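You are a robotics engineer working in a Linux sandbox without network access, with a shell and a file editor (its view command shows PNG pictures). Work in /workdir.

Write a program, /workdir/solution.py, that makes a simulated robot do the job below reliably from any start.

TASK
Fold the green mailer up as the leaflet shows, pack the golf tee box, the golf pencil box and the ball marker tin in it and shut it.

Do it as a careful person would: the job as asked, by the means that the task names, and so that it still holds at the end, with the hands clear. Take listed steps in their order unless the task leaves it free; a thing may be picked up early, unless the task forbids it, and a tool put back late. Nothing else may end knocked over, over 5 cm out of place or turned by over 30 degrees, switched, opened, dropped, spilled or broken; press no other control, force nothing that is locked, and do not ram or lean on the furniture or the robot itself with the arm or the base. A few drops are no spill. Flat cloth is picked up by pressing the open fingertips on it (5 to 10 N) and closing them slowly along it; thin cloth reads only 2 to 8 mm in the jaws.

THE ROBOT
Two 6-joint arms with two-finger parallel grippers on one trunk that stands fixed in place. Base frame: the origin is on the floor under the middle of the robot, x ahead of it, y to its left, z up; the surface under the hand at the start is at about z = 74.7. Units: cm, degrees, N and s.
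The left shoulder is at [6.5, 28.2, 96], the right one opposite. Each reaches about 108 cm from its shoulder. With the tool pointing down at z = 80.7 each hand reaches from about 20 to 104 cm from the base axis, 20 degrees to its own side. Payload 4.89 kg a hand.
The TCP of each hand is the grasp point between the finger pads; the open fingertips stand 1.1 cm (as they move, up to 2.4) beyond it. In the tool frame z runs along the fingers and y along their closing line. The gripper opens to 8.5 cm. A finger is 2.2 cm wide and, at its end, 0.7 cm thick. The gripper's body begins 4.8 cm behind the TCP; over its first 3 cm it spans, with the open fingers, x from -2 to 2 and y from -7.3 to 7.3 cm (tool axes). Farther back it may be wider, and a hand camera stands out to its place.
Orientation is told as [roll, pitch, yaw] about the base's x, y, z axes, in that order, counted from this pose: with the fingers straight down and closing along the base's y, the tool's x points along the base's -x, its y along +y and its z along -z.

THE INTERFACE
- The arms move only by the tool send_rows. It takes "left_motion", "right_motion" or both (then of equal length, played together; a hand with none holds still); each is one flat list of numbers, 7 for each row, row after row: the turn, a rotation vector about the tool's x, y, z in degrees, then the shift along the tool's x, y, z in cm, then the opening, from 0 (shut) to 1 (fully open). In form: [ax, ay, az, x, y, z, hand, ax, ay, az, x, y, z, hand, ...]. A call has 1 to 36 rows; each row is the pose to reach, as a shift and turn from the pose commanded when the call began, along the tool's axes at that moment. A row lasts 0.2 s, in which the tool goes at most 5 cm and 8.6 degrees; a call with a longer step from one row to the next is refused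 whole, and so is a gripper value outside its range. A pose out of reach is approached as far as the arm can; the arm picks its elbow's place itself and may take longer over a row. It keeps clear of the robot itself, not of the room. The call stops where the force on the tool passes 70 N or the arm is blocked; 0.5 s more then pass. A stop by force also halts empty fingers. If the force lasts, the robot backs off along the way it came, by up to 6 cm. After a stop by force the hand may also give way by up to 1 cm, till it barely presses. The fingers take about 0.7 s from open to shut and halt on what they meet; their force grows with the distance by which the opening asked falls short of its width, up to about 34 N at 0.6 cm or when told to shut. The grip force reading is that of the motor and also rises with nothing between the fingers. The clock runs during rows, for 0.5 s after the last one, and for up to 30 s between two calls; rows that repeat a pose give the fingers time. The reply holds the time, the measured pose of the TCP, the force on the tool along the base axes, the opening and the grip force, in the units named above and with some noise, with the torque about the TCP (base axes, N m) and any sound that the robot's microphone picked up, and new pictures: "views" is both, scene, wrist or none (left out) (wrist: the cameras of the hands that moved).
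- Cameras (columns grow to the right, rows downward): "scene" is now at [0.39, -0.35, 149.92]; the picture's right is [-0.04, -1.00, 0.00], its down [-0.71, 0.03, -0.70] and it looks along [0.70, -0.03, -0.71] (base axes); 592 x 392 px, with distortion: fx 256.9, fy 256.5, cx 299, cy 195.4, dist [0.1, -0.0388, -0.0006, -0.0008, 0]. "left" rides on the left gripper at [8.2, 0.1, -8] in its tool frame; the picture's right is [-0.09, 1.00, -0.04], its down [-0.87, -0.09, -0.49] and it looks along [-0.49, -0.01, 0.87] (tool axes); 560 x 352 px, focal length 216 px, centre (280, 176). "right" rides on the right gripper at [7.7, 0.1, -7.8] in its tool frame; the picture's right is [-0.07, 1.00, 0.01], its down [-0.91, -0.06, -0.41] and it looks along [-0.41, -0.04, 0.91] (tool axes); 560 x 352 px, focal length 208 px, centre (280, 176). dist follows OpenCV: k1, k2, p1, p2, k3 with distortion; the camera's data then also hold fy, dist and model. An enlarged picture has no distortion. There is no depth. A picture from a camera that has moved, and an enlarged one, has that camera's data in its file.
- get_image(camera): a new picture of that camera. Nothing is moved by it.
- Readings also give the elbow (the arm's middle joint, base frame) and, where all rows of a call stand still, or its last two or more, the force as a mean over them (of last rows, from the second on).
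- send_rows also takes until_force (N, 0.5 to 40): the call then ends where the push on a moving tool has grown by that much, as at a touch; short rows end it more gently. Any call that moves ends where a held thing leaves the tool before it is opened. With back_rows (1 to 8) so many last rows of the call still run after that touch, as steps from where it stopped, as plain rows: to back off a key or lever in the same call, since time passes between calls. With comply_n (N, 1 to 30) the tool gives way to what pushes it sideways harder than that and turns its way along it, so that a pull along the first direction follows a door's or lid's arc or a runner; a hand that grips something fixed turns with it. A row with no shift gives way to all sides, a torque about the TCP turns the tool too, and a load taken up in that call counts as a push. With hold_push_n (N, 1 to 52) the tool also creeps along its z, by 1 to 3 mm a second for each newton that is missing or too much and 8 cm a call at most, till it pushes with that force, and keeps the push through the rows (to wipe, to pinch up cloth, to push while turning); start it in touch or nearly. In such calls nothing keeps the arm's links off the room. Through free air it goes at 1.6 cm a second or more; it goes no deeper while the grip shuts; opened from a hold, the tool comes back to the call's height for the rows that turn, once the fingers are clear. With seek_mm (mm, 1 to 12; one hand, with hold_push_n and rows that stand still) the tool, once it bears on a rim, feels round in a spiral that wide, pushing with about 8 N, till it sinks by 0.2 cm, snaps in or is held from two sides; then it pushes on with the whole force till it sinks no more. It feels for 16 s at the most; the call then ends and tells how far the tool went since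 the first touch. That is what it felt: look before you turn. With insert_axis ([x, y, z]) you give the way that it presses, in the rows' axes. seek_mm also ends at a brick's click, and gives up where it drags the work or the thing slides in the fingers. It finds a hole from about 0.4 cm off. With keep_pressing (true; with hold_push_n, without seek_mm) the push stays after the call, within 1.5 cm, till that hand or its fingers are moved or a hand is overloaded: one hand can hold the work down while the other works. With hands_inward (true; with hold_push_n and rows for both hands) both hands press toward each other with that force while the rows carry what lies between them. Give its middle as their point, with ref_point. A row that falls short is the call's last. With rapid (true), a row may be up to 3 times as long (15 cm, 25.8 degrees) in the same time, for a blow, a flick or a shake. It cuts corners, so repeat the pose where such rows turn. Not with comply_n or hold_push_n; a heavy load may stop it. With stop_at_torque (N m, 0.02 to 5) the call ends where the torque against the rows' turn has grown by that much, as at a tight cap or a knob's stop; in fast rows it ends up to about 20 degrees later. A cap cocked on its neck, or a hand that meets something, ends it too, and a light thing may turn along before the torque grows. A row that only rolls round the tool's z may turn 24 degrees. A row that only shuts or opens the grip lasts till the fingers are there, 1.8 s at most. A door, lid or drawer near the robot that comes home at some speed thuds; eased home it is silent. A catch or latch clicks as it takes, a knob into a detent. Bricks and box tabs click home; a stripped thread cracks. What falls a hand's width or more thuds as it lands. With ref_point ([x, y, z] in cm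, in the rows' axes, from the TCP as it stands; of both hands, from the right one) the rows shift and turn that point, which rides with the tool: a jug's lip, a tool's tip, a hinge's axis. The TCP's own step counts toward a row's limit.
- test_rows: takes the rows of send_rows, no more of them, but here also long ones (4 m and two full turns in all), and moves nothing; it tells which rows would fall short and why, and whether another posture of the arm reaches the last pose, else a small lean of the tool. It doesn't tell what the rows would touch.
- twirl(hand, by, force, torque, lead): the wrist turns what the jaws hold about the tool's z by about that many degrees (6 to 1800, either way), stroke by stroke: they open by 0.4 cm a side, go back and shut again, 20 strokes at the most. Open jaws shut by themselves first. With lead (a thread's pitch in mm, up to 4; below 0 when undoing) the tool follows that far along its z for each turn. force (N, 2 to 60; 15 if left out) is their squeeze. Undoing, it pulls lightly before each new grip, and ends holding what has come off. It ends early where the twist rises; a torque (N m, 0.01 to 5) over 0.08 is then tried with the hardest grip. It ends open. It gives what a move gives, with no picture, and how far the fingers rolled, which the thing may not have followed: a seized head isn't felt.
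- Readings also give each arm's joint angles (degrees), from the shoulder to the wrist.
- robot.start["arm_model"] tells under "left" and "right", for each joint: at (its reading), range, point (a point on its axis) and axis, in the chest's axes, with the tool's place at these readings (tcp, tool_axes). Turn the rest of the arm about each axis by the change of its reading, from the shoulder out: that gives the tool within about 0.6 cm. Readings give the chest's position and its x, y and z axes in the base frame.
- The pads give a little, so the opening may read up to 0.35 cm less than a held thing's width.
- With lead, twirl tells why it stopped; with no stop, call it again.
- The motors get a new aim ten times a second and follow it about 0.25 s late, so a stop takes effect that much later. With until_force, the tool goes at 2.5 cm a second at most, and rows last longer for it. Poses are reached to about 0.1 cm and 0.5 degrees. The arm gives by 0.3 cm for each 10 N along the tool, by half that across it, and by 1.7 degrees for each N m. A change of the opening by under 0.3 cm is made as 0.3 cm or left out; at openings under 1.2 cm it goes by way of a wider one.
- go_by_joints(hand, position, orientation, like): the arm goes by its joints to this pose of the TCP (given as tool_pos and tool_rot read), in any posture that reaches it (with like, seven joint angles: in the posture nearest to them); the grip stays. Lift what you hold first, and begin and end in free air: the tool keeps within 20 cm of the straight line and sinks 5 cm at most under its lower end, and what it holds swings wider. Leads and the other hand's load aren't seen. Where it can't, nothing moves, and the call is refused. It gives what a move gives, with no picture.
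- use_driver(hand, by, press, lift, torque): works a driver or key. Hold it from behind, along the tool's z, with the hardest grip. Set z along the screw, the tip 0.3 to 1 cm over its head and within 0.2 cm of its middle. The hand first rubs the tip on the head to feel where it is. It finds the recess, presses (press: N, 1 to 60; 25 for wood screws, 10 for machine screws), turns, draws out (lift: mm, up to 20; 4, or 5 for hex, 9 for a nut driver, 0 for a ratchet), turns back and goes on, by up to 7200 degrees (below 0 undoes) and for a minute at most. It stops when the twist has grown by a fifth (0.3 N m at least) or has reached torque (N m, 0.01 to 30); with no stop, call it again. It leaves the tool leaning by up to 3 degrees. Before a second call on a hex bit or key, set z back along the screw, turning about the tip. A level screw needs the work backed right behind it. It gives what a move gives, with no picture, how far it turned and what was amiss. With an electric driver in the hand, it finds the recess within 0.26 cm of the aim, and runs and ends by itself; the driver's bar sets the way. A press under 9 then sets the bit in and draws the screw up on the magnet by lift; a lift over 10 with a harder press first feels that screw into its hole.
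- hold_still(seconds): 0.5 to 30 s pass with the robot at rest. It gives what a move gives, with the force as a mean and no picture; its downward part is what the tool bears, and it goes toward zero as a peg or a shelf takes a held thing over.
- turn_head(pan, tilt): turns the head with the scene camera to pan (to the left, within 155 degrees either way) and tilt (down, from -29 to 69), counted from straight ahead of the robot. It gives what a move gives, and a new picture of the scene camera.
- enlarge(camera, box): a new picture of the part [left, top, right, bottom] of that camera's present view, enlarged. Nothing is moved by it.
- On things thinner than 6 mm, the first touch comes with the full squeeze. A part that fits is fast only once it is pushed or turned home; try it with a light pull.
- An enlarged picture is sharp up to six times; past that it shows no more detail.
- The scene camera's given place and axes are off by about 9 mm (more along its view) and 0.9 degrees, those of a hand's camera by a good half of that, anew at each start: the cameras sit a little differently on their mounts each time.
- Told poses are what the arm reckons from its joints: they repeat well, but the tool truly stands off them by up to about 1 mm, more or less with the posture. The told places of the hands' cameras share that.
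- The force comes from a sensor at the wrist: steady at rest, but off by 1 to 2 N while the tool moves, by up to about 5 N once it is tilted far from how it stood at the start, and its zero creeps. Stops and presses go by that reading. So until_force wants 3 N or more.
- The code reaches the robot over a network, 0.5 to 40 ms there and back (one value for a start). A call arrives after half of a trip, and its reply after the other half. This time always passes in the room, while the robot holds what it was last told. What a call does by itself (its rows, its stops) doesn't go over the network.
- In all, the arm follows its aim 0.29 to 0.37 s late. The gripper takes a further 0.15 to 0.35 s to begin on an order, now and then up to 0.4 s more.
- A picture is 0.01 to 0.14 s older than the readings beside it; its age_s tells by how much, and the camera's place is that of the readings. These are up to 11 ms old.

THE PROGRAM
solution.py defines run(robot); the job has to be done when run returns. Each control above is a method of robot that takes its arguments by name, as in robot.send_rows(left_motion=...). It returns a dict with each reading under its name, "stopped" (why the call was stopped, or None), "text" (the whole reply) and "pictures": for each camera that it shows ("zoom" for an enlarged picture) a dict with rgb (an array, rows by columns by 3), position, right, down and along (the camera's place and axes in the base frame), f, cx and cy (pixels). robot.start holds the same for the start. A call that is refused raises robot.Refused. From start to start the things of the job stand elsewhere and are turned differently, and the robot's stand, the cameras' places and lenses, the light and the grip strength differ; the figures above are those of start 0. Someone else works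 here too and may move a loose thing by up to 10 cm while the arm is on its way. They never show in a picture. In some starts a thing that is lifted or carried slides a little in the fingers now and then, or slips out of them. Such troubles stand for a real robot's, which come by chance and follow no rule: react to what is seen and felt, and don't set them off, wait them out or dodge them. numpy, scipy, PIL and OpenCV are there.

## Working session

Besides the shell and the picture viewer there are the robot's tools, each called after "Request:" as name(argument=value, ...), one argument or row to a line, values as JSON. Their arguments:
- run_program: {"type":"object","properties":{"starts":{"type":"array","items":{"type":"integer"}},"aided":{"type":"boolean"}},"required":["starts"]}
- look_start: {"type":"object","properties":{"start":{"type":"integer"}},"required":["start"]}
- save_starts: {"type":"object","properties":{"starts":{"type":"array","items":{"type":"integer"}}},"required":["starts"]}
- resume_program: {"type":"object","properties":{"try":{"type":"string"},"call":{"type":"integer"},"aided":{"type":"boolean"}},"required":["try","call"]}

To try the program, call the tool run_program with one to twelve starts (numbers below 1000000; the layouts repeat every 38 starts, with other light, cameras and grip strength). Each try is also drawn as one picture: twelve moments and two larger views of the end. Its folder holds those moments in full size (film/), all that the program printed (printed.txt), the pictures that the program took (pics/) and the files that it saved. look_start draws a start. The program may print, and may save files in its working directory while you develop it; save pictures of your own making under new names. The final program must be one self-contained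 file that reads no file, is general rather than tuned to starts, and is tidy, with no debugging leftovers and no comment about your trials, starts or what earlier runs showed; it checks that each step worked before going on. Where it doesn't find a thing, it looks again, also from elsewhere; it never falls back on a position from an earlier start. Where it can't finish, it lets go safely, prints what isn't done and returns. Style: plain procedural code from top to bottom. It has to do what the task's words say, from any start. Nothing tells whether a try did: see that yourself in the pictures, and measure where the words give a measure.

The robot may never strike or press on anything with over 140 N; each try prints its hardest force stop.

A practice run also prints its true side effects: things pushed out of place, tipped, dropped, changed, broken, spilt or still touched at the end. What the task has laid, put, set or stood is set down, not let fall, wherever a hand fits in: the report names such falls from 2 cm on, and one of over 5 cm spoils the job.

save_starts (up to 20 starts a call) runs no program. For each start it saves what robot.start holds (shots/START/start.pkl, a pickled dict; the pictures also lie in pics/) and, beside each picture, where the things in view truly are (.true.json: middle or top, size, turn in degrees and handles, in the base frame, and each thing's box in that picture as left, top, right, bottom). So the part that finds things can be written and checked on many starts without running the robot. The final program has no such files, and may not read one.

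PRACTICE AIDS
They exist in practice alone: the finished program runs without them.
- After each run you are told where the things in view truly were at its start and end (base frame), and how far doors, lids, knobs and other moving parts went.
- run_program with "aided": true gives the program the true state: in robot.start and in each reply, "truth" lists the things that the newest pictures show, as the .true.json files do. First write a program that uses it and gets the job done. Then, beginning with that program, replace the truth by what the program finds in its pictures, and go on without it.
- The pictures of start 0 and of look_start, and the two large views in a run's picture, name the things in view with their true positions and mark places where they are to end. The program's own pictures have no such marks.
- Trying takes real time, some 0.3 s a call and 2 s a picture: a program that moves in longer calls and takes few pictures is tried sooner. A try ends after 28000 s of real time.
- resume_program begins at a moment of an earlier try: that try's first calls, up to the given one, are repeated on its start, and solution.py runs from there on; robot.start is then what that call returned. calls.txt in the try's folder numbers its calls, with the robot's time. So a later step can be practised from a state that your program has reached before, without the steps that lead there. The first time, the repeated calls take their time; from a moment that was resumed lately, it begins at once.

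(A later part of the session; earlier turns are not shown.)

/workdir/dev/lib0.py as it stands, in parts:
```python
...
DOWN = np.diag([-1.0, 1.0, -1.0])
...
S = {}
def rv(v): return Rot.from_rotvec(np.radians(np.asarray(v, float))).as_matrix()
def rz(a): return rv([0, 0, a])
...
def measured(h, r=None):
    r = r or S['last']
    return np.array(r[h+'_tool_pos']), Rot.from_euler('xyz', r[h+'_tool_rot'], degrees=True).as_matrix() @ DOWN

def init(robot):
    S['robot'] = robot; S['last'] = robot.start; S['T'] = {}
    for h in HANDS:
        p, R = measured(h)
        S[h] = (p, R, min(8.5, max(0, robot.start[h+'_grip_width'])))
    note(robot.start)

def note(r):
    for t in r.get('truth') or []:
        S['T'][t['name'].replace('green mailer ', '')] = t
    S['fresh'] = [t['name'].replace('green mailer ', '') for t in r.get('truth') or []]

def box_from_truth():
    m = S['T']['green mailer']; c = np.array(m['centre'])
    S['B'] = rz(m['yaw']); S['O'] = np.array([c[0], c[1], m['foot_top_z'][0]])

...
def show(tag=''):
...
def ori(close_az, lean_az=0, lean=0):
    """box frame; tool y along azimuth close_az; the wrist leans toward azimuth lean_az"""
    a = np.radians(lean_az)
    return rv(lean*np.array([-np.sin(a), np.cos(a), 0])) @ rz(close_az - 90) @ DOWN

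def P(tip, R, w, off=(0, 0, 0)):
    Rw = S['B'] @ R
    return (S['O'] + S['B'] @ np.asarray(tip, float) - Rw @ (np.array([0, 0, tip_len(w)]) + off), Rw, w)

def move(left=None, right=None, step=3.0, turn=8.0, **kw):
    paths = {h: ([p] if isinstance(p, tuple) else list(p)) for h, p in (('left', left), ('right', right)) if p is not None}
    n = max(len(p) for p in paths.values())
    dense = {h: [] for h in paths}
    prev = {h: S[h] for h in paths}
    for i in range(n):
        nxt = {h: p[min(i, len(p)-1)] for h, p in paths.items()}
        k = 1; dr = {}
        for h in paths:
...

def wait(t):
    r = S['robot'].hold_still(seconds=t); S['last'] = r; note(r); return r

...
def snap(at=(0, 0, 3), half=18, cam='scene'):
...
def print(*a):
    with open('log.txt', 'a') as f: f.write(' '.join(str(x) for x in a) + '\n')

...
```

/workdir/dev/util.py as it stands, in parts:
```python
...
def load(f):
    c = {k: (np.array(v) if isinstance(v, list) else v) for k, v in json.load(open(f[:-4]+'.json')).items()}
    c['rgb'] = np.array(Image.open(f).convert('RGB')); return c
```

```bash
cd /workdir; cat dev/geom.py; cat dev/e2.py; cat dev/e5.py; cat dev/mk.sh dev/last.sh dev/sheet.py
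```

```text
import numpy as np, cv2
from scipy.spatial.transform import Rotation as Rot
np.set_printoptions(precision=2, suppress=True, linewidth=200)
def rv(v): return Rot.from_rotvec(np.radians(np.asarray(v, float))).as_matrix()
def rz(a): return rv([0, 0, a])
def tip_len(w): return np.sqrt(5.715**2 - (w/2 - 0.544)**2) - 3.25
def sym(h): return h + [(-u, v) for u, v in h[::-1]]
PAN = {'base': (None, None, None, sym([(8.83, -5.65), (8.83, 5.65)])),
 'front': ('base', (0, -5.65), (-1, 0), sym([(8.5, -12.92), (8.5, -5.65)])),
 'back': ('base', (0, 5.65), (1, 0), sym([(8.5, 5.65), (8.5, 12.93)])),
 'lid': ('back', (0, 12.93), (1, 0), sym([(7.7, 12.93), (7.7, 23.9)])),
 'tuck': ('lid', (0, 23.9), (1, 0), sym([(7.17, 23.9), (7.17, 28.4), (6.5, 29.9), (5.1, 30.45)]))}
for n, s in (('L', -1), ('R', 1)):
    m = lambda pts, t=1: [(s*u, t*v) for u, v in pts]
    ear = [(8.5, 6.03), (13.1, 6.03), (13.5, 6.43), (13.5, 11.15), (11.05, 12.5), (8.5, 12.68)]
    PAN[n+'fe'] = ('front', (s*8.5, 0), (0, -s), m(ear, -1)); PAN[n+'be'] = ('back', (s*8.5, 0), (0, -s), m(ear))
    PAN[n+'out'] = ('base', (s*8.83, 0), (0, -s), m([(8.83, -5.73), (16.13, -5.73), (16.13, 5.73), (8.83, 5.73)]))
    PAN[n+'top'] = (n+'out', (s*16.13, 0), (0, -s), m([(16.13, -5.3), (16.81, -5.3), (16.81, 5.3), (16.13, 5.3)]))
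    PAN[n+'in'] = (n+'top', (s*16.81, 0), (0, -s), m([(16.81, -5.3), (23.7, -4.98), (23.7, 4.98), (16.81, 5.3)]))
    PAN[n+'wing'] = ('lid', (s*7.7, 0), (0, -s), m([(7.7, 13.15), (8.65, 13.27), (9.7, 13.62), (10.8, 14.3), (11.95, 15.25), (13.3, 16.85), (13.86, 17.9), (13.86, 21.0), (7.7, 23.25)]))
def frames(A):
    F = {}
    for n, (par, h, ax, _) in PAN.items():
        if par is None: F[n] = (np.eye(3), np.zeros(3)); continue
        R = rv(np.r_[ax, 0]*A.get(n, 0)); h = np.r_[h, .15]; Rp, tp = F[par]
        F[n] = (Rp @ R, Rp @ (h - R @ h) + tp)
    return F
SAMP = {}
for n, (_, _, _, poly) in PAN.items():
    q = np.array(poly, 'f4'); pts = [(u, v) for u in np.arange(q[:, 0].min(), q[:, 0].max(), .35) for v in np.arange(q[:, 1].min(), q[:, 1].max(), .35) if cv2.pointPolygonTest(q, (float(u), float(v)), False) >= 0]
    for a, b in zip(q, np.roll(q, -1, 0)): pts += list(np.linspace(a, b, int(np.linalg.norm(a-b)/.2)+2))
    SAMP[n] = np.c_[np.array(pts), np.full(len(pts), .15)]
def prims(w):
    """name, kind, data in the tool frame"""
    t = tip_len(w); out = []
    for s in (-1, 1):
        fp = np.array([w/2+.73, t-4.45]); d = fp-[1.27, -7.69]; a = np.arctan2(d[1], d[0]) - np.arctan2(4.35, 3.706)
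        el = np.array([3.06, -8.33]) + np.array([[np.cos(a), -np.sin(a)], [np.sin(a), np.cos(a)]]) @ [3.4, -.9]; cj = fp+[1.79, -.64]
        Y = lambda p: np.array([s*p[0], p[1]])
        out += [('pad', 'box', (np.array([0, s*(w/2+.35), t-1.9]), np.array([1.1, .35, 1.9]))),
                ('fing', 'box', (np.array([0, s*(w/2+.95), t-2.6]), np.array([.75, .35, 1.9]))),
                ('foll', 'link', (Y(fp), Y(cj), .6, 1.35)), ('coup', 'link', (Y(cj), Y(el), .6, 1.3)),
                ('driv', 'link', (Y(el), Y([3.06, -8.33]), .6, .7)), ('spring', 'link', (Y(fp), Y([1.27, -7.69]), .6, 1.95))]
    out += [('palm', 'link', (np.array([-1.2, -7.8]), np.array([1.2, -7.8]), 3.0, 1.95)),
            ('body', 'cyl', (-30, -10.3, 3.9)), ('sbox', 'box', (np.array([-4.4, 0, -11]), np.array([.95, 1.5, 2.2]))),
            ('cam', 'cap', (np.array([8.8, 0, -9.5]), np.array([8.8, 0, -9.6]), 2.2)), ('brk', 'cap', (np.array([4, 0, -12.5]), np.array([8, 0, -10.3]), .7))]
    return out
def segd(P, a, b):
    t = np.clip((P-a) @ (b-a)/max(1e-9, (b-a) @ (b-a)), 0, 1); return np.linalg.norm(P-a-t[:, None]*(b-a), axis=1)
def sd(kind, d, P):
    if kind == 'cap': return segd(P, d[0], d[1])-d[2]
    if kind == 'box': q = np.abs(P-d[0])-d[1]
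    if kind == 'link': q = np.c_[segd(P[:, 1:], d[0], d[1])-d[2], np.abs(P[:, 0])-d[3]]
    if kind == 'cyl': q = np.c_[np.hypot(P[:, 0], P[:, 1])-d[2], np.abs(P[:, 2]-(d[0]+d[1])/2)-(d[1]-d[0])/2]
_C = {}
def cloud(w):
    w = round(w, 1)
    if w not in _C:
        G = np.stack(np.meshgrid(np.arange(-6.05, 11.5, .55), np.arange(-7.7, 7.8, .35), np.arange(tip_len(w), -30, -.5)), -1).reshape(-1, 3)
        d = np.min([sd(k, x, G) for _, k, x in prims(w)], 0); _C[w] = G[(d < .08) & (d > -.45)]
    return _C[w]
def clear(pose, A, lim=1.0, other=None, extra={}):
    """pose=(tcp,R,w) in the box frame"""
    p, R, w = pose; F = frames(A); pr = prims(w); out = []
    sets = {n: SAMP[n] @ F[n][0].T + F[n][1] for n in PAN}; sets.update(extra)
    if other is not None: sets['HAND'] = cloud(other[2]) @ other[1].T + other[0]
    for n, X in sets.items():
        P = (X-p) @ R; d = sorted((sd(k, x, P).min()-.15, m) for m, k, x in pr)
        if d[0][0] < (lim if n != 'HAND' else 3):
            nx = [e for e in d if e[1] not in ('pad', 'fing')][0]
            out.append('%s:%s %.1f' % (n, d[0][1], d[0][0]) + (' (%s %.1f)' % nx[::-1] if nx[0] < lim and nx != d[0] else ''))
    c = cloud(w); z = (c[c[:, 2] < -2] @ R.T + p)[:, 2].min()
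    if z < 2: out.append('TABLE %.1f' % z)
    return '; '.join(out)
# arm: returns joint angles and link points for a world pose (usual posture)
def ik(hand, p, R):
    s = 1 if hand == 'left' else -1; M = np.diag([1, s, 1.]); p = M @ p; z = M @ R[:, 2]; x = M @ R[:, 0]
    w2 = p - 24.2*z; base = np.array([6, 42, 96.]); d = w2-base; r = np.hypot(d[0], d[1])
    if r < 13.4: return None
    az = np.arctan2(d[1], d[0]) + np.arcsin(13.33/r); e = np.array([np.cos(az), np.sin(az), 0]); n = np.array([-np.sin(az), np.cos(az), 0])
    a5 = np.cross(z, n); a5 /= np.linalg.norm(a5); w1 = w2-9.97*a5; q = w1-base; a, b = q @ e, q[2]; D = np.hypot(a, b)
    if D > 81.7: return None
    el = np.arccos(np.clip((D*D-42.5**2-39.22**2)/(2*42.5*39.22), -1, 1)); sh = np.arctan2(a, b)-np.arctan2(39.22*np.sin(el), 42.5+39.22*np.cos(el))
    j4 = sh+el+np.arctan2(a5[2], a5 @ e); j5 = np.arccos(z @ n); j6 = np.arctan2(np.cross(-a5, x) @ -z, -a5 @ x)
    E = base+42.5*(np.sin(sh)*e+[0, 0, np.cos(sh)])
    return np.degrees([-az, sh, el, j4, j5, j6]), [M @ v for v in (base-13.8*n, E-13.8*n, E, w1+12.7*n, w1+15*n, w1, w1-2*a5, w2)], D
if __name__ == '__main__':
    D = np.diag([-1., 1, -1]); E = lambda a: Rot.from_euler('xyz', a, degrees=True).as_matrix() @ D
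    print(ik('left', np.array([32.84, 22.27, 78.47]), E([-0.1, 0.1, -78.8]))[0], [12.6, 5.6, 149.6, 155.2, 90.1, -66.2])
    print(ik('right', np.array([49.17, 16.88, 77.76]), E([0.0, 34.8, -78.9]))[0], [32.7, 44.3, 98.5, 157.2, 57.9, 115.8])
    from util import *
    fs = sorted(glob.glob('/workdir/runs/003_start19/pics/*zoom.png')); ims = []
    for f, w, roll in zip(fs, (0, 0, 8.5), (0, 90, 0)):
        c = load(f); p = np.array([45., 15., 100.]); a = p-c['position']; a /= np.linalg.norm(a); y = np.cross([0, 0, 1], a); y /= np.linalg.norm(y)
        R = np.c_[-a, y, np.cross(-a, y)] @ rz(roll); X = cloud(w) @ R.T + p - c['position']; z = X @ c['along']
        uv = np.c_[c['cx']+c['f']*(X@c['right'])/z, c['cy']+c['f']*(X@c['down'])/z]; im = np.clip(c['rgb']*1.8, 0, 255).astype('u1')
        dark = cv2.blur((c['rgb'].max(2).astype(int)-c['rgb'].min(2) < 22).astype('f4'), (3, 3))
        sc = lambda o: dark[np.clip(uv[:, 1]+o[1], 0, 390).astype(int), np.clip(uv[:, 0]+o[0], 0, 590).astype(int)][cloud(w)[:, 2] > -11].sum()
        o = max([(i, j) for i in range(-40, 40, 2) for j in range(-40, 40, 2)], key=sc)
        for x, y in uv+o: cv2.circle(im, (int(x), int(y)), 0, (255, 0, 0))
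        ims.append(im[:390, 40:500])
    Image.fromarray(np.hstack(ims)).save('/workdir/pics/s.png')
def mom(tag, off):
    r = S['last']; F = (np.array(r['left_contact_force']) @ S['B']) - S['F0']; a = S['T'].get('front wall', {}).get('now', 0); t = np.radians(a)
    tp = tip_now('left', off); m = (np.array(S['T']['green mailer']['centre']) - S['O']) @ S['B']
    print(tag, tp[1:], 'w', r['left_grip_width'], 'ang', a, 'Fr %.1f Fp %.1f' % (-F[1]*np.cos(t)+F[2]*np.sin(t), -F[1]*np.sin(t)-F[2]*np.cos(t)), '%.1f' % m[1], S['T']['green mailer']['tilt'], r['text'].split('tilt')[-1][14:])
    return a
def probe(tag, u, v, R, w=0, off=np.zeros(3), z=0.6):
    move(left=P([u, v, z+0.3], R, w, off)); r = move(left=[P([u, v, z], R, w, off)]*3); f0 = r['left_contact_force'][2]
    r = move(left=P([u, v, -0.5], R, w, off), step=0.1, until_force=3)
    z0 = tip_now('left', off)[2]; s = '%s z %.3f F %.1f' % (tag, z0, r['left_contact_force'][2]-f0)
    r = move(left=[P([u, v, z0-0.4], R, w, off)]*3); s += ' | z %.3f F %.1f w %.2f' % (tip_now('left', off)[2], r['left_contact_force'][2]-f0, r['left_grip_width'])
    print(s)
    move(left=P([u, v, z+0.3], R, w, off))

def run(robot):
    init(robot); box_from_truth()
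    move(left=P([-19, -10, 5], ori(0), 0))
    for lean in (0, 10, 20, 30, 40):
        probe('lean y %d' % lean, -19, -10, ori(0, 0, lean), z=0.8)
    Rh = ori(90, 0, 30)
    u = -2.5
    Rl = ori(90); w = 0; off = np.zeros(3)
    move(left=P([u, -15, 8], Rl, w, off))
    move(right=P([-1, 4, 8], Rh, 0))
    move(right=P([-1, 4, 1.8], Rh, 0), left=P([u, -15, 0.8], Rl, w, off))
    S['F0'] = np.array(wait(1)['left_contact_force']) @ S['B']
    r = move(right=P([-1, 4, -0.8], Rh, 0), step=0.3); show('hold')
    w = 8; R0 = ori(90); sx = np.sign(R0[0, 0]); off = np.array([1.1*sx, -4, 0]); z0 = -0.05; v0 = 0
    def Rr(yaw, roll, lean): return rv([lean, 0, 0]) @ rz(yaw) @ rv([0, -roll, 0]) @ R0
    Rl = Rr(4, -2, 2)
    move(left=P([u, -14, 1], Rl, w, off))
    move(left=[P([u, -13.2, z0], Rl, w, off)]*3, step=0.3); mom('down', off)
    r0 = 7.3-0.4
    def arc(a, R, r=r0):
        t = np.radians(a); return P([u, -5.65 - r*np.cos(t), z0+r*np.sin(t)], R, w, off)
    for a, R in ((0, Rl), (3, Rl), (6, Rr(4, 5, 2)), (8, Rr(4, 20, 2)), (8, Rr(4, 20, 15)), (9, Rr(-5, 20, 30)), (15, Rr(-5, 15, 35)), (20, Rr(-5, 10, 35)), (25, Rr(-5, 10, 35)), (30, Rr(-5, 10, 35)), (35, Rr(-5, 10, 35)), (40, Rr(-5, 10, 35)), (50, Rr(-5, 10, 30)), (60, Rr(-5, 10, 20))):
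        move(left=[arc(a, R)]*3, step=0.2, turn=3)
        if mom('a%d' % a, off) < a-12: break
    Rl = R
    move(left=P([u, -15, 7], Rl, w, off), step=1); a = mom('rel', off)
    wait(10); mom('rel', off)
    snap((0,-6,0)); show()
    if a < 12: return
    Rl = ori(180, -90, 35); off = np.array([1.1*np.sign(Rl[1,0]), 0, 0])
    def at(a, r=5): 
        t = np.radians(a); return P([u, v0-5.65 - r*np.cos(t)-.15*np.sin(t), max(.15+r*np.sin(t)-.15*np.cos(t), 1.4)], Rl, 0, off)
    move(left=P([u, -16, 7], Rl, 0, off)); move(left=P([u, -15, 1.4], Rl, 0, off))
    S['F0'] = np.array(wait(1)['left_contact_force']) @ S['B']
    a0 = 20
    for top in (60, 90, 110, 130):
        for b in list(range(a0+15, top, 15))+[top]:
            move(left=[at(b)]*3, step=0.5); mom('up%d' % b, off)
        for b in (10, 20, 40, 60):
            move(left=[at(top-b)]*3, step=0.5); mom('back%d' % (top-b), off)
        a0 = top-15
    wait(10); mom('rel', off); wait(30); mom('rel', off)
    snap((0,-6,0)); show()
def run(robot):
    init(robot); box_from_truth()
    cam = robot.start['pictures']['left']; p0, R0 = measured('left')
    C = R0.T @ np.c_[cam['right'], cam['down'], cam['along']]; c = R0.T @ (cam['position']-p0)
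    U, _, Vt = np.linalg.svd(C); C = U @ Vt
    Rw = S['B'] @ np.c_[[-1, 0, 0], [0, 1, 0], [0, 0, -1]] @ C.T
    for u, v, h, half in ((-9, -6, 30, 12), (-9, 9, 30, 12), (-7, 23, 30, 13), (-18, 0, 30, 10), (0, 8, 45, 36)):
        R = rv(S['B'][:, 0]*18) @ Rw
        move(left=(S['O'] + S['B'] @ [u, v, h] - R @ c, R, 8.5)); wait(0.5)
        snap((u, v, 0), half, 'left')
    R = rv(S['B'][:, 0]*10) @ Rw
    move(left=(S['O'] + S['B'] @ [-26, -5, 15] - R @ c, R, 8.5)); wait(0.5)
    snap((-24, -2.7, 0), 3.2, 'left')
    for d in (12, 10, 8):
        move(left=P([-d/2, 0, 15], ori(90), 0), right=P([20, 0, 15], ori(-90), 0)); move(right=P([d/2, 0, 15], ori(-90), 0)); show('gap %d' % d); print(S['last']['text'].split('tilt')[-1][14:])
    for d in (6, 4, 3):
        move(left=P([-d/2, 0, 15], ori(90, 180, 20), 0), right=P([d/2, 0, 15], ori(-90, 0, 20), 0)); show('lean gap %d' % d); print(S['last']['text'].split('tilt')[-1][14:])
    snap((0, 0, 25), 40)
    r = robot.test_rows(left_motion=[0, 0, 0, -10, 0, 0, 0, 0, 0, 0, 0, 80, 0, 0]); print(r)
    r = robot.get_image(camera='scene'); print(r.keys())
#!/bin/bash
cd /workdir/dev; cat "$@" > ../solution.py; python3 -m py_compile ../solution.py
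#!/bin/bash
cd /workdir; d=$(ls -d runs/* | tail -1); echo $d; cat $d/log.txt; tail -8 $d/printed.txt
import sys, glob, os
from PIL import Image, ImageDraw
run = sorted(glob.glob('/workdir/runs/%s*' % (sys.argv[1] if len(sys.argv) > 1 and sys.argv[1] != '-' else '')))[-1]
pat = sys.argv[2] if len(sys.argv) > 2 else 'pics/*zoom.png'
fs = sorted(glob.glob(run+'/'+pat))
if len(sys.argv) > 3: fs = eval('fs[%s]' % sys.argv[3]) if ':' in sys.argv[3] else [fs[int(i)] for i in sys.argv[3].split(',')]
w = int(sys.argv[4]) if len(sys.argv) > 4 else 520
h = int(w*0.66); nc = min(len(fs), 3 if w > 420 else 4)
if len(fs) == 4: nc = 2
W = Image.new('RGB', (nc*w, ((len(fs)+nc-1)//nc)*h))
for i, f in enumerate(fs):
    im = Image.open(f).convert('RGB'); im.thumbnail((w, h), Image.LANCZOS); ImageDraw.Draw(im).text((3, 3), os.path.basename(f), fill=(255, 0, 255))
    W.paste(im, ((i % nc)*w, (i//nc)*h))
W.save('/workdir/pics/s.png'); print(run, len(fs))
```

View /workdir/start0/pics/000_scene.png

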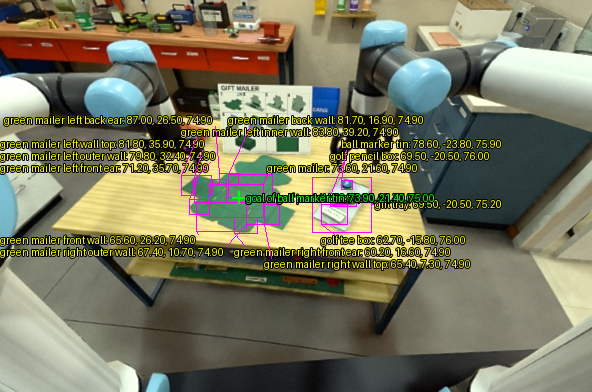

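```bash
cd /workdir/dev; python3 - <<'E'
s=open('lib0.py').read()
a=s.index('def move('); b=s.index('def wait(')
new='''def split(R):
    """swing (rotation vector) and twist of a tool orientation, degrees"""
    up = -R[:, 2]; ax = np.cross([0, 0, 1], up); n = np.linalg.norm(ax)
    sw = ax/max(n, 1e-9)*np.degrees(np.arctan2(n, up[2])); T = rv(-sw) @ R @ DOWN
    return np.array([sw[0], sw[1], np.degrees(np.arctan2(T[1, 0], T[0, 0]))])
def join(q): return rv([q[0], q[1], 0]) @ rz(q[2]) @ DOWN

def move(left=None, right=None, step=4.0, turn=8.0, **kw):
    paths = {h: ([p] if isinstance(p, tuple) else list(p)) for h, p in (('left', left), ('right', right)) if p is not None}
    n = max(len(p) for p in paths.values())
    dense = {h: [] for h in paths}
    prev = {h: S[h] for h in paths}
    for i in range(n):
        nxt = {h: p[min(i, len(p)-1)] for h, p in paths.items()}
        k = 1; q = {}
        for h in paths:
            q[h] = split(prev[h][1]), split(nxt[h][1]); d = q[h][1]-q[h][0]
            k = max(k, int(np.ceil(np.linalg.norm(nxt[h][0]-prev[h][0])/step - 1e-6)), int(np.ceil((np.hypot(d[0], d[1])*.6+max(abs(d[2]), .4*np.hypot(d[0], d[1])))/turn*1.05 - 1e-6)))
        for h in paths:
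            for j in range(1, k+1):
                f = j/k
                dense[h].append((prev[h][0]*(1-f)+nxt[h][0]*f, join(q[h][0]*(1-f)+q[h][1]*f), prev[h][2]*(1-f)+nxt[h][2]*f))
        prev = nxt
    total = len(next(iter(dense.values())))
    for a in range(0, total, 36):
        args = {}
        for h in paths:
            p0, R0, _ = S[h]; rows = []
            for p, R, w in dense[h][a:a+36]:
                rows += list(Rot.from_matrix(R0.T @ R).as_rotvec(degrees=True)) + list(R0.T @ (p-p0)) + [min(1, max(0, w/8.5))]
            args[h+'_motion'] = [float(x) for x in rows]
        r = S['robot'].send_rows(**args, **kw); S['calls'] = S.get('calls', 0)+1
        S['last'] = r; note(r)
        for h in paths:
            S[h] = dense[h][a:a+36][-1]
            if r['stopped'] or 'hold_push_n' in kw or 'comply_n' in kw or np.linalg.norm(measured(h)[0]-S[h][0]) > 2.0:
                S[h] = (*measured(h), S[h][2]); print('  resync', h, r['stopped'])
        if r['stopped']: break
    return r
def go(hand, path, **kw): return move(**{hand: path}, **kw)
def other(h): return 'left' if h == 'right' else 'right'

'''
s=s[:a]+new+s[b:]
s=s.replace("""    m = S['T']['green mailer']; c = np.array(m['centre'])
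    S['B'] = rz(m['yaw']); S['O'] = np.array([c[0], c[1], m['foot_top_z'][0]])""","""    m = S['T']['green mailer']; c = np.array(m['centre'])
    S['B'] = rz(m['yaw']); S['O'] = np.array([c[0], c[1], m['foot_top_z'][0] if 'O' not in S else S['O'][2]])""")
open('lib1.py','w').write(s)
E
python3 -c "
import json
for t in json.load(open('/workdir/shots/2/pics/000_scene.true.json'))[:4] if isinstance(json.load(open('/workdir/shots/2/pics/000_scene.true.json')),list) else [json.load(open('/workdir/shots/2/pics/000_scene.true.json'))]: print(str(t)[:1500])
"; ls /workdir/shots/2/pics; cat /workdir/runs/011_start2/log.txt | head -12; cat /workdir/runs/011_start2/calls.txt | head -5
```

```text
{'time_s': 0.0, 'things': [{'name': 'green mailer', 'centre': [65.8, 23.6, 75.0], 'size': [17.6, 11.3, 0.3], 'yaw': -84.0, 'tilt': 0, 'foot_top_z': [74.9, 75.2], 'box': [230, 197, 276, 218]}, {'name': 'golf tee box', 'centre': [74.0, -23.8, 76.2], 'size': [8.0, 4.3, 1.9], 'yaw': 24.0, 'tilt': 0, 'foot_top_z': [75.3, 77.2], 'box': [360, 193, 380, 212]}, {'name': 'green mailer inside', 'top': [66.2, 23.7, 75.2], 'size': [13.2, 8.6], 'yaw': -84.0}, {'name': 'golf pencil box', 'centre': [77.2, -15.3, 76.0], 'size': [9.5, 3.4, 1.5], 'yaw': -10.0, 'tilt': 0, 'foot_top_z': [75.3, 76.8], 'box': [342, 187, 354, 206]}, {'name': 'ball marker tin', 'centre': [74.9, -9.3, 76.2], 'size': [4.8, 4.8, 1.8], 'yaw': 42.0, 'tilt': 0, 'foot_top_z': [75.3, 77.0], 'box': [328, 193, 340, 203]}, {'name': 'green mailer left front ear', 'centre': [55.5, 33.6, 75.0], 'handles': [[55.7, 35.6, 75.0]], 'moves': 'turns', 'axis': [0.99, 0.1, 0.0], 'pivot': [55.6, 31.1, 75.0], 'now': -0.0, 'shut_open': [90.0, 0.0], 'box': [214, 217, 230, 231]}, {'name': 'green mailer front wall', 'centre': [56.5, 22.7, 75.0], 'moves': 'turns',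 'axis': [-0.1, 0.99, 0.0], 'pivot': [60.1, 23.0, 75.0], 'now': 0.0, 'shut_open': [90.0, 0.0], 'box': [226, 217, 273, 233]}, {'name': 'green mailer left outer wall', 'centre': [64.5, 36.1, 75.0], 'moves': 'turns', 'axis': [0.99, 0.1, 0.0], 'pivot': [64.8, 32.4, 75.0], 'now': -0.0, 'shut_open': [90.0, 0.0], 'box': [211, 196, 234, 218]}, {'name': 'green mailer left wall top', 'centre': [64
000_left.json
000_left.png
000_left.true.json
000_right.json
000_right.png
000_right.true.json
000_scene.json
000_scene.png
000_scene.true.json
t=190 L[-2.16 -8.72 4.14] w0.00 F[-1. -1.4 0.7] R[-0.84 4.1 0.73] w0.00 F[ 2.5 2.2 25.7] M[0. 0. 0.1] -85 t0 FW=66
up140 [-1.21  4.49] w 0.0 ang 136.6 Fr -1.8 Fp 3.4 0.0 0 
   rel [-8.17  4.83] w 0.0 ang 75.7 Fr -1.0 Fp -0.5 0.0 0 
up155 [-0.49  3.62] w 0.0 ang 146.5 Fr -1.1 Fp 8.3 0.0 0 
   rel [-8.21  4.84] w 0.0 ang 83.0 Fr -0.6 Fp -0.9 0.0 0 
up155 [-0.46  3.61] w 0.0 ang 147.0 Fr 0.0 Fp 7.0 0.0 0 
   rel [-8.17  4.84] w 0.0 ang 87.7 Fr -0.7 Fp -1.0 0.0 0 
up170 [-0.03  2.8 ] w 0.0 ang 155.0 Fr 1.1 Fp 16.8 0.0 0 
   rel [-8.21  4.81] w 0.0 ang 90.7 Fr -0.9 Fp -1.3 0.0 0 
up180 [0.01 2.7 ] w 0.0 ang 156.0 Fr 3.4 Fp 36.3 0.0 0 
   rel [-8.2   4.83] w 0.0 ang 92.4 Fr -0.9 Fp -1.2 0.0 0 
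up186 [0.02 2.65] w 0.0 ang 156.3 Fr 7.6 Fp 47.0 0.0 0 
1 4.8 s send_rows
2 5.6 s send_rows
3 6.4 s send_rows
4 8.6 s send_rows
5 9.4 s send_rows
```

```bash
cd /workdir/dev; cat > steps.py <<'E'
SIDE = {'left': -1, 'right': 1}
UP = np.array([0, 0, 1.0])
def cs(a): return np.cos(np.radians(a)), np.sin(np.radians(a))
def reach(R, d, half=(1.1, 0.42)):
    """how far a fingertip's end face extends along d from its middle"""
    k = R.T @ d; return abs(k[0])*half[0] + abs(k[1])*half[1]

def park(h): return P([SIDE[h]*24, -6, 20], ori(180), 0)

def hold_pose(h): 
    s = SIDE[h]; return (s*2.5, -0.3), ori(180+90*s, 90-90*s, 18)

def hold(h, at, R, push=24):
    z = 0.3 + reach(R, -UP); t = np.array([at[0], at[1], z])
    go(h, [P(t - R[:, 2]*12, R, 0), P(t + UP*0.4, R, 0)])
    go(h, P(t - UP*push*0.05, R, 0), step=0.4)
    S[h+'_hold'] = (t, R)

def unhold(h):
    t, R = S[h+'_hold']
    go(h, [P(t + UP*z, R, 0) for z in (-.6, 0, .6)] + [P(t - R[:, 2]*12, R, 0)])

class Hook:
    """poses of one finger that lifts a flat edge; local y points from the edge into the card"""
    def __init__(s, inward_az, close_az, sg):
        s.L = rz(inward_az-90); s.R0 = ori(close_az); s.sg = sg
    def R(s, yaw, roll, lean): return s.L @ rv([lean, 0, 0]) @ rz(s.sg*yaw) @ rv([0, -s.sg*roll, 0]) @ s.L.T @ s.R0
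    def off(s, w, x=1.1): return s.R0.T @ s.L @ [s.sg*x, -w/2, 0]
    def at(s, p, ang, w=8): return P(p, s.R(*ang), w, s.off(w))

def front_wall():
    hold('right', (2.5, 2.5), ori(225, 45, 25))
    k = Hook(90, 90, 1); u = -2.5
    def arc(a, r, z0=-0.05): c, s = cs(a); return np.array([u, -5.65-r*c, z0+r*s])
    A0 = (4, -2, 2)
    go('left', [k.at(arc(0, 8.2, 8), A0), k.at(arc(0, 8.2, 1), A0)])
    go('left', [k.at(arc(0, 7.9), A0)]*2 + [k.at(arc(0, 6.9), A0)]*2, step=0.25); show('touch')
    keys = ((3, A0), (6, (4, 5, 2)), (8, (4, 20, 2)), (8, (4, 20, 15)), (9, (-5, 20, 30)), (15, (-5, 15, 35)), (20, (-5, 10, 35)))
    go('left', [k.at(arc(a, 6.9), A) for a, A in keys], step=0.4, turn=4); show('hooked')
    def push(a, r, lean, w):
        c, s = cs(a); n = np.array([0, s, c]); R = k.R(0, 12, lean)
        return P(arc(a, r, .15) - [1.1, 0, 0] - n*(.15+reach(R, n, (1.1, .21))), R, w, k.off(w+.42, 0))
    go('left', [k.at(arc(30, 6.7), (-3, 10, 35))] + [push(a, np.interp(a, (40, 70), (6.4, 5.3)), np.interp(a, (50, 120), (35, 5)), np.interp(a, (50, 110), (8, 4.5))) for a in (40, 50, 60, 70, 80, 90, 100, 110, 120, 130, 140, 145)], step=1)
    show('over'); wait(15); show('over')
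    go('left', [push(a, 5.3, np.interp(a, (50, 120), (35, 5)), np.interp(a, (50, 110), (8, 4.5))) for a in (130, 115, 100, 85, 70, 60)] + [P([-4, -7, 14], k.R(0, 12, 15), 8)], step=1.5)
    show('front done')

def back_wall():
    at, R = hold_pose('right'); hold('right', at, R)
    k = Hook(0, 180, 1); r0 = 21.0
    def arc(a, u, z0=-0.05): c, s = cs(a); return np.array([u, 5.65+r0*c, z0+r0*s])
    A0 = (4, -2, 2)
    go('left', [k.at([-20, -5, 16], A0), k.at(arc(0, -8.2, 12), A0), k.at(arc(0, -8.2, 1), A0)])
    go('left', [k.at(arc(0, -7.9), A0)]*2 + [k.at(arc(0, -6.85), A0)]*2, step=0.25); show('touch')
    keys = ((1, A0), (2.2, (4, 5, 2)), (3.2, (4, 20, 2)), (3.2, (4, 20, 15)), (3.5, (-5, 20, 30)), (6, (-5, 10, 40)))
    go('left', [k.at(arc(a, -6.85), A) for a, A in keys], step=0.4, turn=4); show('hooked')
    def push(a, u=-5.2, w=7):
        c, s = cs(a); n = np.array([0, -s, c]); R = ori(np.interp(a, (0, 90), (180, 90)), 180, np.interp(a, (90, 140), (45, 30)))
        return P(arc(a, u, .15) - n*(.15+reach(R, n, (1.1, .21))) - n*np.interp(a, (0, 70), (1.5, 0)), R, w, (0, w/2+.21, 0))
    go('left', [push(a) for a in range(12, 61, 6)], step=1); show('60'); snap((0, 10, 8), 28)
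    go('left', [push(a) for a in range(66, 115, 6)], step=2.5); show('114'); snap((0, 10, 8), 28)
    go('left', [push(a) for a in range(108, 47, -6)], step=2.5); show('back')
    unhold('right'); hold('right', (14.8, 0), ori(180, 0, 35))
    go('left', [push(a) for a in range(54, 139, 6)], step=2.5); show('138')
    for a in (144, 150, 154):
        go('left', push(a), step=1); show('%d' % a)
    snap((0, 0, 5), 28); wait(15)
    go('left', [push(a) for a in range(150, 77, -6)], step=2.5); show('rel')
    go('left', [push(78, -20), park('left')]); show('back done'); snap((0, 0, 5), 28)
E
cat > r1.py <<'E'
def run(robot):
    init(robot); box_from_truth()
    front_wall(); unhold('right'); back_wall()
E
./mk.sh lib1.py steps.py r1.py
```

```text
(no output)
```

Request:
run_program(
  starts=[2],
  aided=true,
)

```text
start 2: the program ran to its end; ended at 110 s after 32 calls; force stops 0; side effects: gift right side is still touched; gift right roll is still touched; picture: runs/013_start2/film.png
truly, at the start (base frame, cm): green mailer middle [65.8, 23.6, 75.0], turned -84.0 degrees; golf tee box middle [74.0, -23.8, 76.2], turned 24.0 degrees; green mailer inside top [66.2, 23.7, 75.2], turned -84.0 degrees; golf pencil box middle [77.2, -15.3, 76.0], turned -10.0 degrees; ball marker tin middle [74.9, -9.3, 76.2], turned 42.0 degrees; green mailer left front ear middle [55.5, 33.6, 75.0], turned to -0.0 degrees (shut 90.0, open 0.0); green mailer front wall middle [56.5, 22.7, 75.0], turned to 0.0 degrees (shut 90.0, open 0.0); green mailer left outer wall middle [64.5, 36.1, 75.0], turned to -0.0 degrees (shut 90.0, open 0.0); green mailer left wall top middle [64.1, 40.0, 75.0], turned to 0.0 degrees (shut 90.0, open 0.0); gift tray middle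 [75.8, -16.1, 75.4], turned 3.0 degrees; green mailer right front ear middle [57.8, 11.7, 75.0], turned to -0.0 degrees (shut 90.0, open 0.0); green mailer left inner wall middle [63.7, 43.9, 75.0], turned to 0.0 degrees (shut 90.0, open 0.0); green mailer left back ear middle [73.7, 35.5, 75.0], turned to 0.0 degrees (shut 90.0, open 0.0); green mailer back wall middle [75.0, 24.6, 75.0], turned to -0.0 degrees (shut 90.0, open 0.0); green mailer right outer wall middle [67.1, 11.2, 75.0], turned to -0.0 degrees (shut 90.0, open 0.0); green mailer right inner wall middle [67.9, 3.3, 75.0], turned to 0.0 degrees (shut 90.0, open 0.0)
truly, at the end (base frame, cm): green mailer middle [65.8, 24.0, 75.0], turned -86.0 degrees; golf tee box middle [74.0, -23.8, 76.2], turned 24.0 degrees; green mailer inside top [66.2, 24.0, 75.2], turned -86.0 degrees; golf pencil box middle [77.2, -15.3, 76.0], turned -10.0 degrees; ball marker tin middle [74.9, -9.3, 76.2], turned 42.0 degrees; green mailer right wall top middle [67.1, 7.5, 75.0], turned to 0.2 degrees (shut 90.0, open 0.0); green mailer right inner wall middle [67.4, 3.6, 75.0], turned to -0.0 degrees (shut 90.0, open 0.0); green mailer right outer wall middle [66.8, 11.5, 75.0], turned to -0.0 degrees (shut 90.0, open 0.0); green mailer right back ear middle [75.8, 13.7, 75.0], turned to 0.0 degrees (shut 90.0, open 0.0); green mailer right front ear middle [57.5, 12.3, 75.0], turned to 0.0 degrees (shut 90.0, open 0.0); green mailer back wall middle [75.1, 24.7, 75.0], turned to -0.0 degrees (shut 90.0, open 0.0); green mailer right lid wing middle [84.9, 15.0, 75.0], turned to 0.0 degrees (shut 90.0, open 0.0); green mailer front wall middle [56.6, 23.3, 75.0], turned to 0.0 degrees (shut 90.0, open 0.0); green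 mailer left inner wall middle [64.2, 44.3, 75.0], turned to -0.0 degrees (shut 90.0, open 0.0); green mailer left wall top middle [64.5, 40.4, 75.0], turned to 0.0 degrees (shut 90.0, open 0.0); green mailer lid middle [84.2, 25.4, 75.0], turned to 0.2 degrees (shut 90.0, open 0.0)
truly, parts that move: green mailer left front ear turns from 90 (shut) to 0 (open) degrees: -0 at the start, -0 to -0 on the way, 0 at the end; green mailer front wall turns from 90 (shut) to 0 (open) degrees: 0 at the start, 0 to 0 on the way, 0 at the end; green mailer left outer wall turns from 90 (shut) to 0 (open) degrees: -0 at the start, -0 to -0 on the way, -0 at the end; green mailer left wall top turns from 90 (shut) to 0 (open) degrees: 0 at the start, 0 to 0 on the way, 0 at the end; green mailer right front ear turns from 90 (shut) to 0 (open) degrees: -0 at the start, -0 to -0 on the way, 0 at the end; green mailer left inner wall turns from 90 (shut) to 0 (open) degrees: 0 at the start, 0 to 0 on the way, -0 at the end; green mailer left back ear turns from 90 (shut) to 0 (open) degrees: 0 at the start, 0 to 0 on the way, 0 at the end; green mailer back wall turns from 90 (shut) to 0 (open) degrees: -0 at the start, -0 to -0 on the way, -0 at the end
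```

```bash
cd /workdir; dev/last.sh; python3 dev/sheet.py
```

```text
runs/013_start2
  resync right None
touch t=16 L[-3.94 -8.97 0.15] w8.03 F[-0.9 -7.6 1.6] R[2.78 2.74 0.27] w0.00 F[ 5.8 3.4 18.6] M[-0.2 -0.1 0.1] -84 t0
hooked t=21 L[-3.24 -8.7 4.56] w7.92 F[-0.9 -1. -0.5] R[2.76 2.76 0.27] w0.00 F[ 5.6 3.2 19.5] M[-0.3 0. 0.1] -84 t0
over t=25 L[-3.61 0.79 3.79] w4.47 F[-0.3 -0.1 -0.3] R[2.75 2.75 0.27] w0.00 F[ 5.8 2.6 19.2] M[-0.3 0. 0.1] -84 t0
over t=41 L[-3.61 0.79 3.8 ] w4.47 F[-0. -0.3 -0.1] R[2.73 2.74 0.27] w0.00 F[ 5.2 3. 19. ] M[-0.3 0. 0.1] -84 t0
front done t=45 L[-3.99 -6.98 13.97] w7.92 F[-0.3 -0.5 -0.7] R[2.73 2.74 0.27] w0.00 F[ 5.3 2.8 18.7] M[-0.3 0. 0.1] -84 t0
  resync right None
touch t=60 L[-3.03 28.12 0.12] w7.95 F[-3.5 2.3 0.2] R[ 2.53 -0.19 0.51] w0.00 F[ 3.9 -2.2 20.7] M[-0.4 0. 0.1] -85 t0
  resync left None
hooked t=61 L[-2.91 27.79 0.72] w7.92 F[-0. 0.9 0.3] R[ 2.54 -0.17 0.51] w0.00 F[ 4.2 -2.1 20.4] M[-0.4 0. 0.1] -86 t0 |left hand out of reach, approached as far as the arm can: row 6 (row 6: joint 3 at its end (1 is at the shoulder); short by 0.2 cm and 6.0 degrees)
60 t=68 L[-4.07 13.65 19.37] w6.93 F[ 0.3 0.5 -1.8] R[ 2.54 -0.17 0.51] w0.00 F[ 4.3 -1.3 20. ] M[-0.4 0. 0.1] -86 t0
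114 t=70 L[-5.44 -5.97 19.73] w6.93 F[-0.2 0.9 -1.4] R[ 2.54 -0.17 0.51] w0.00 F[ 4.3 -1.8 20.9] M[-0.4 0. 0.1] -86 t0
back t=73 L[-3.52 17.74 16.95] w6.93 F[-0.5 0.4 -1.6] R[ 2.54 -0.17 0.51] w0.00 F[ 3.9 -2.3 21.3] M[-0.4 0. 0.1] -86 t0
138 t=84 L[ -5.49 -13.12 14.89] w6.93 F[-0.1 0.6 -0.6] R[14.8 -0.03 0.37] w0.00 F[ 3.2 -4.2 21.9] M[-0.4 0. 0.1] -86 t0
144 t=85 L[ -5.47 -14.56 13.25] w6.93 F[ 0.1 0.6 -0.8] R[14.8 -0.03 0.38] w0.00 F[ 3.6 -4.1 22.1] M[-0.4 0. 0.1] -86 t0
150 t=86 L[ -5.45 -15.79 11.55] w6.93 F[-0.2 0.9 -0.8] R[14.8 -0.03 0.37] w0.00 F[ 3.5 -4.2 21.9] M[-0.4 0. 0.1] -86 t0
154 t=87 L[ -5.45 -16.48 10.22] w6.93 F[-0.4 0.6 -0.6] R[14.8 -0.03 0.37] w0.00 F[ 3.7 -4.2 22.2] M[-0.4 0. 0.1] -86 t0
rel t=106 L[-4.83 6.88 21.2 ] w6.93 F[ 0.2 -0.2 -1.9] R[14.79 -0.01 0.38] w0.00 F[ 2.6 -4.2 22.4] M[-0.4 0. 0.1] -86 t0
back done t=110 L[-24.22 -5.81 20.15] w0.00 F[-0.1 0.4 0.2] R[14.79 -0.01 0.38] w0.00 F[ 3.5 -3.8 22.7] M[-0.4 0. 0.1] -86 t0
/workdir/runs/013_start2 4
```

View /workdir/pics/s.png

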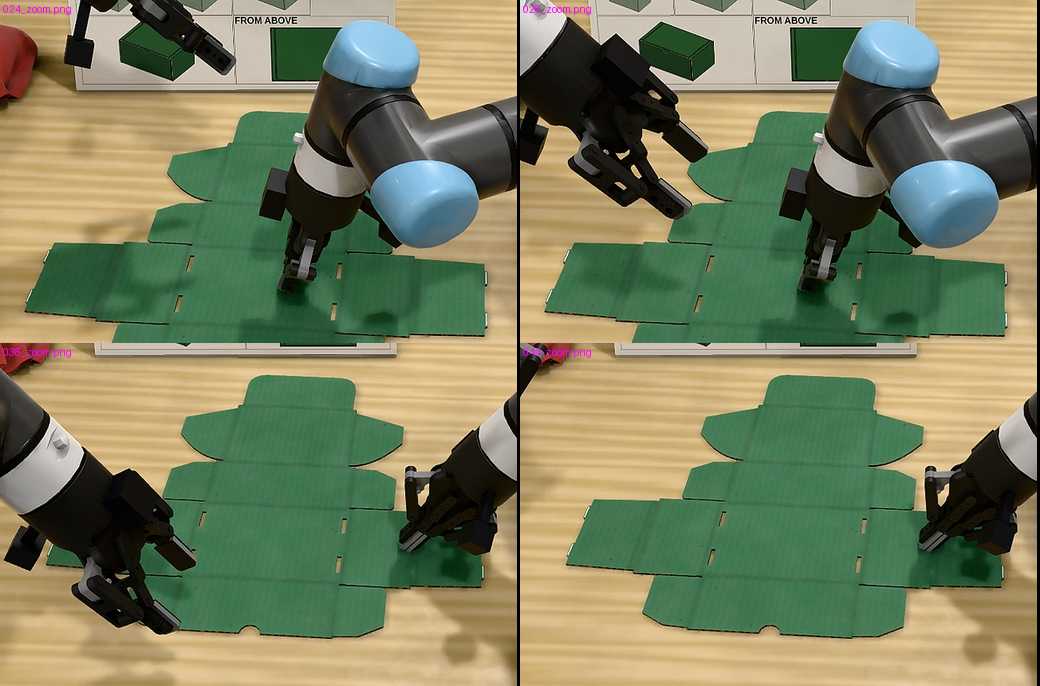

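```bash
cd /workdir/dev; sed -i 's/S\[h\]\[0\]) > 2.0/S[h][0]) > 2.5/' lib1.py; cat > r1.py <<'E'
def st():
    F = np.array(S['last']['left_contact_force']) @ S['B']
    return '%.1f(%.1f,%.1f)' % (S['T']['front wall']['now'], -F[1], F[2])
def run(robot):
    init(robot); box_from_truth()
    go('right', park('right')); print(S['last']['text'][-300:])
    hold('right', (2.5, 2.5), ori(225, 45, 25), 28); show('hold')
    k = Hook(90, 90, 1); u = -2.5
    def arc(h, r): return np.array([u, -5.65-np.sqrt(r*r-max(h,0)**2), h+z0])
    z0 = 0; A0 = (4, -2, 2)
    go('left', [k.at([u, -14, 8], A0)])
    K1 = ((.36, A0), (.72, (4, 5, 2)), (.96, (4, 20, 2)), (.96, (4, 20, 15)), (1.08, (-5, 20, 30)))
    K2 = ((.3, (4, 5, 2)), (.7, (4, 18, 2)), (.7, (-3, 18, 2)), (.9, (-3, 18, 15)), (1.08, (-5, 18, 30)))
    K3 = ((.3, (4, 0, 5)), (.7, (4, 0, 10)), (.9, (2, 12, 15)), (1, (0, 18, 22)), (1.08, (-5, 18, 30)))
    for name, K in (('K1', K1), ('K2', K2), ('K3', K3)):
      for z0, pre in ((-.05, .37), (-.2, .37), (-.2, .2)):
        for mode in (0, 1):
            box_from_truth()
            go('left', [k.at([u, -14, 1], A0)])
            go('left', [k.at(arc(0, 7.9), A0)]*2 + [k.at(arc(0, 7.27-pre), A0)]*2, step=0.25); s = '%s z%.2f p%.2f m%d: ' % (name, z0, pre, mode) + st()
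            if mode: go('left', [k.at(arc(h, 7.27-pre), A) for h, A in K], step=0.4, turn=4); s += ' '+st()
            else:
                for h, A in K: go('left', k.at(arc(h, 7.27-pre), A), step=0.4, turn=4); s += ' '+st()
            print(s)
            go('left', [k.at([u, -15, 1], K[-1][1])])
E
./mk.sh lib1.py steps.py r1.py
```

```text
(no output)
```

Request:
run_program(
  starts=[2],
  aided=true,
)

```text
start 2: the program ran to its end; ended at 200 s after 112 calls; force stops 0; side effects: gift is still touched; picture: runs/014_start2/film.png
truly, at the start (base frame, cm): green mailer middle [65.8, 23.6, 75.0], turned -84.0 degrees; golf tee box middle [74.0, -23.8, 76.2], turned 24.0 degrees; green mailer inside top [66.2, 23.7, 75.2], turned -84.0 degrees; golf pencil box middle [77.2, -15.3, 76.0], turned -10.0 degrees; ball marker tin middle [74.9, -9.3, 76.2], turned 42.0 degrees; green mailer left front ear middle [55.5, 33.6, 75.0], turned to -0.0 degrees (shut 90.0, open 0.0); green mailer front wall middle [56.5, 22.7, 75.0], turned to 0.0 degrees (shut 90.0, open 0.0); green mailer left outer wall middle [64.5, 36.1, 75.0], turned to -0.0 degrees (shut 90.0, open 0.0); green mailer left wall top middle [64.1, 40.0, 75.0], turned to 0.0 degrees (shut 90.0, open 0.0); gift tray middle [75.8, -16.1, 75.4], turned 3.0 degrees; green mailer right front ear middle [57.8, 11.7, 75.0], turned to -0.0 degrees (shut 90.0, open 0.0); green mailer left inner wall middle [63.7, 43.9, 75.0], turned to 0.0 degrees (shut 90.0, open 0.0); green mailer left back ear middle [73.7, 35.5, 75.0], turned to 0.0 degrees (shut 90.0, open 0.0); green mailer back wall middle [75.0, 24.6, 75.0], turned to -0.0 degrees (shut 90.0, open 0.0); green mailer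 right outer wall middle [67.1, 11.2, 75.0], turned to -0.0 degrees (shut 90.0, open 0.0); green mailer right inner wall middle [67.9, 3.3, 75.0], turned to 0.0 degrees (shut 90.0, open 0.0)
truly, at the end (base frame, cm): green mailer middle [71.9, 22.9, 75.0], turned -108.0 degrees; green mailer inside top [72.2, 22.8, 75.2], turned -108.0 degrees; golf pencil box middle [77.2, -15.3, 76.0], turned -10.0 degrees; ball marker tin middle [74.9, -9.3, 76.2], turned 42.0 degrees; green mailer front wall middle [63.1, 25.7, 75.0], turned to 0.0 degrees (shut 90.0, open 0.0); green mailer left front ear middle [66.5, 36.2, 75.0], turned to 0.0 degrees (shut 90.0, open 0.0); green mailer right outer wall middle [68.0, 11.0, 75.0], turned to 0.0 degrees (shut 90.0, open 0.0); green mailer back wall middle [80.7, 20.0, 75.0], turned to -0.0 degrees (shut 90.0, open 0.0); green mailer right front ear middle [59.8, 15.2, 75.0], turned to 0.0 degrees (shut 90.0, open 0.0); green mailer right back ear middle [77.2, 9.6, 75.0], turned to 0.0 degrees (shut 90.0, open 0.0); green mailer right wall top middle [66.8, 7.2, 75.0], turned to 0.0 degrees (shut 90.0, open 0.0); green mailer left outer wall middle [75.7, 34.8, 75.0], turned to -0.0 degrees (shut 90.0, open 0.0); green mailer left back ear middle [84.0, 30.6, 75.0], turned to 0.0 degrees (shut 90.0, open 0.0); green mailer right inner wall middle [65.6, 3.5, 75.0], turned to -0.0 degrees (shut 90.0, open 0.0); green mailer left wall top middle [76.9, 38.6, 75.0], turned to 0.0 degrees (shut 90.0, open 0.0); green mailer lid middle [89.4, 17.2, 75.0], turned to 0.0 degrees (shut 90.0, open 0.0)
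truly, parts that move: green mailer left front ear turns from 90 (shut) to 0 (open) degrees: -0 at the start, -0 to -0 on the way, 0 at the end; green mailer front wall turns from 90 (shut) to 0 (open) degrees: 0 at the start, 0 to 8.9 on the way, 0 at the end; green mailer left outer wall turns from 90 (shut) to 0 (open) degrees: -0 at the start, -0 to -0 on the way, -0 at the end; green mailer left wall top turns from 90 (shut) to 0 (open) degrees: 0 at the start, 0 to 0 on the way, 0 at the end; green mailer right front ear turns from 90 (shut) to 0 (open) degrees: -0 at the start, -0 to -0 on the way, 0 at the end; green mailer left inner wall turns from 90 (shut) to 0 (open) degrees: 0 at the start, 0 to 0 on the way, 0 at the end; green mailer left back ear turns from 90 (shut) to 0 (open) degrees: 0 at the start, 0 to 0 on the way, 0 at the end; green mailer back wall turns from 90 (shut) to 0 (open) degrees: -0 at the start, -0 to 0.6 on the way, -0 at the end
```

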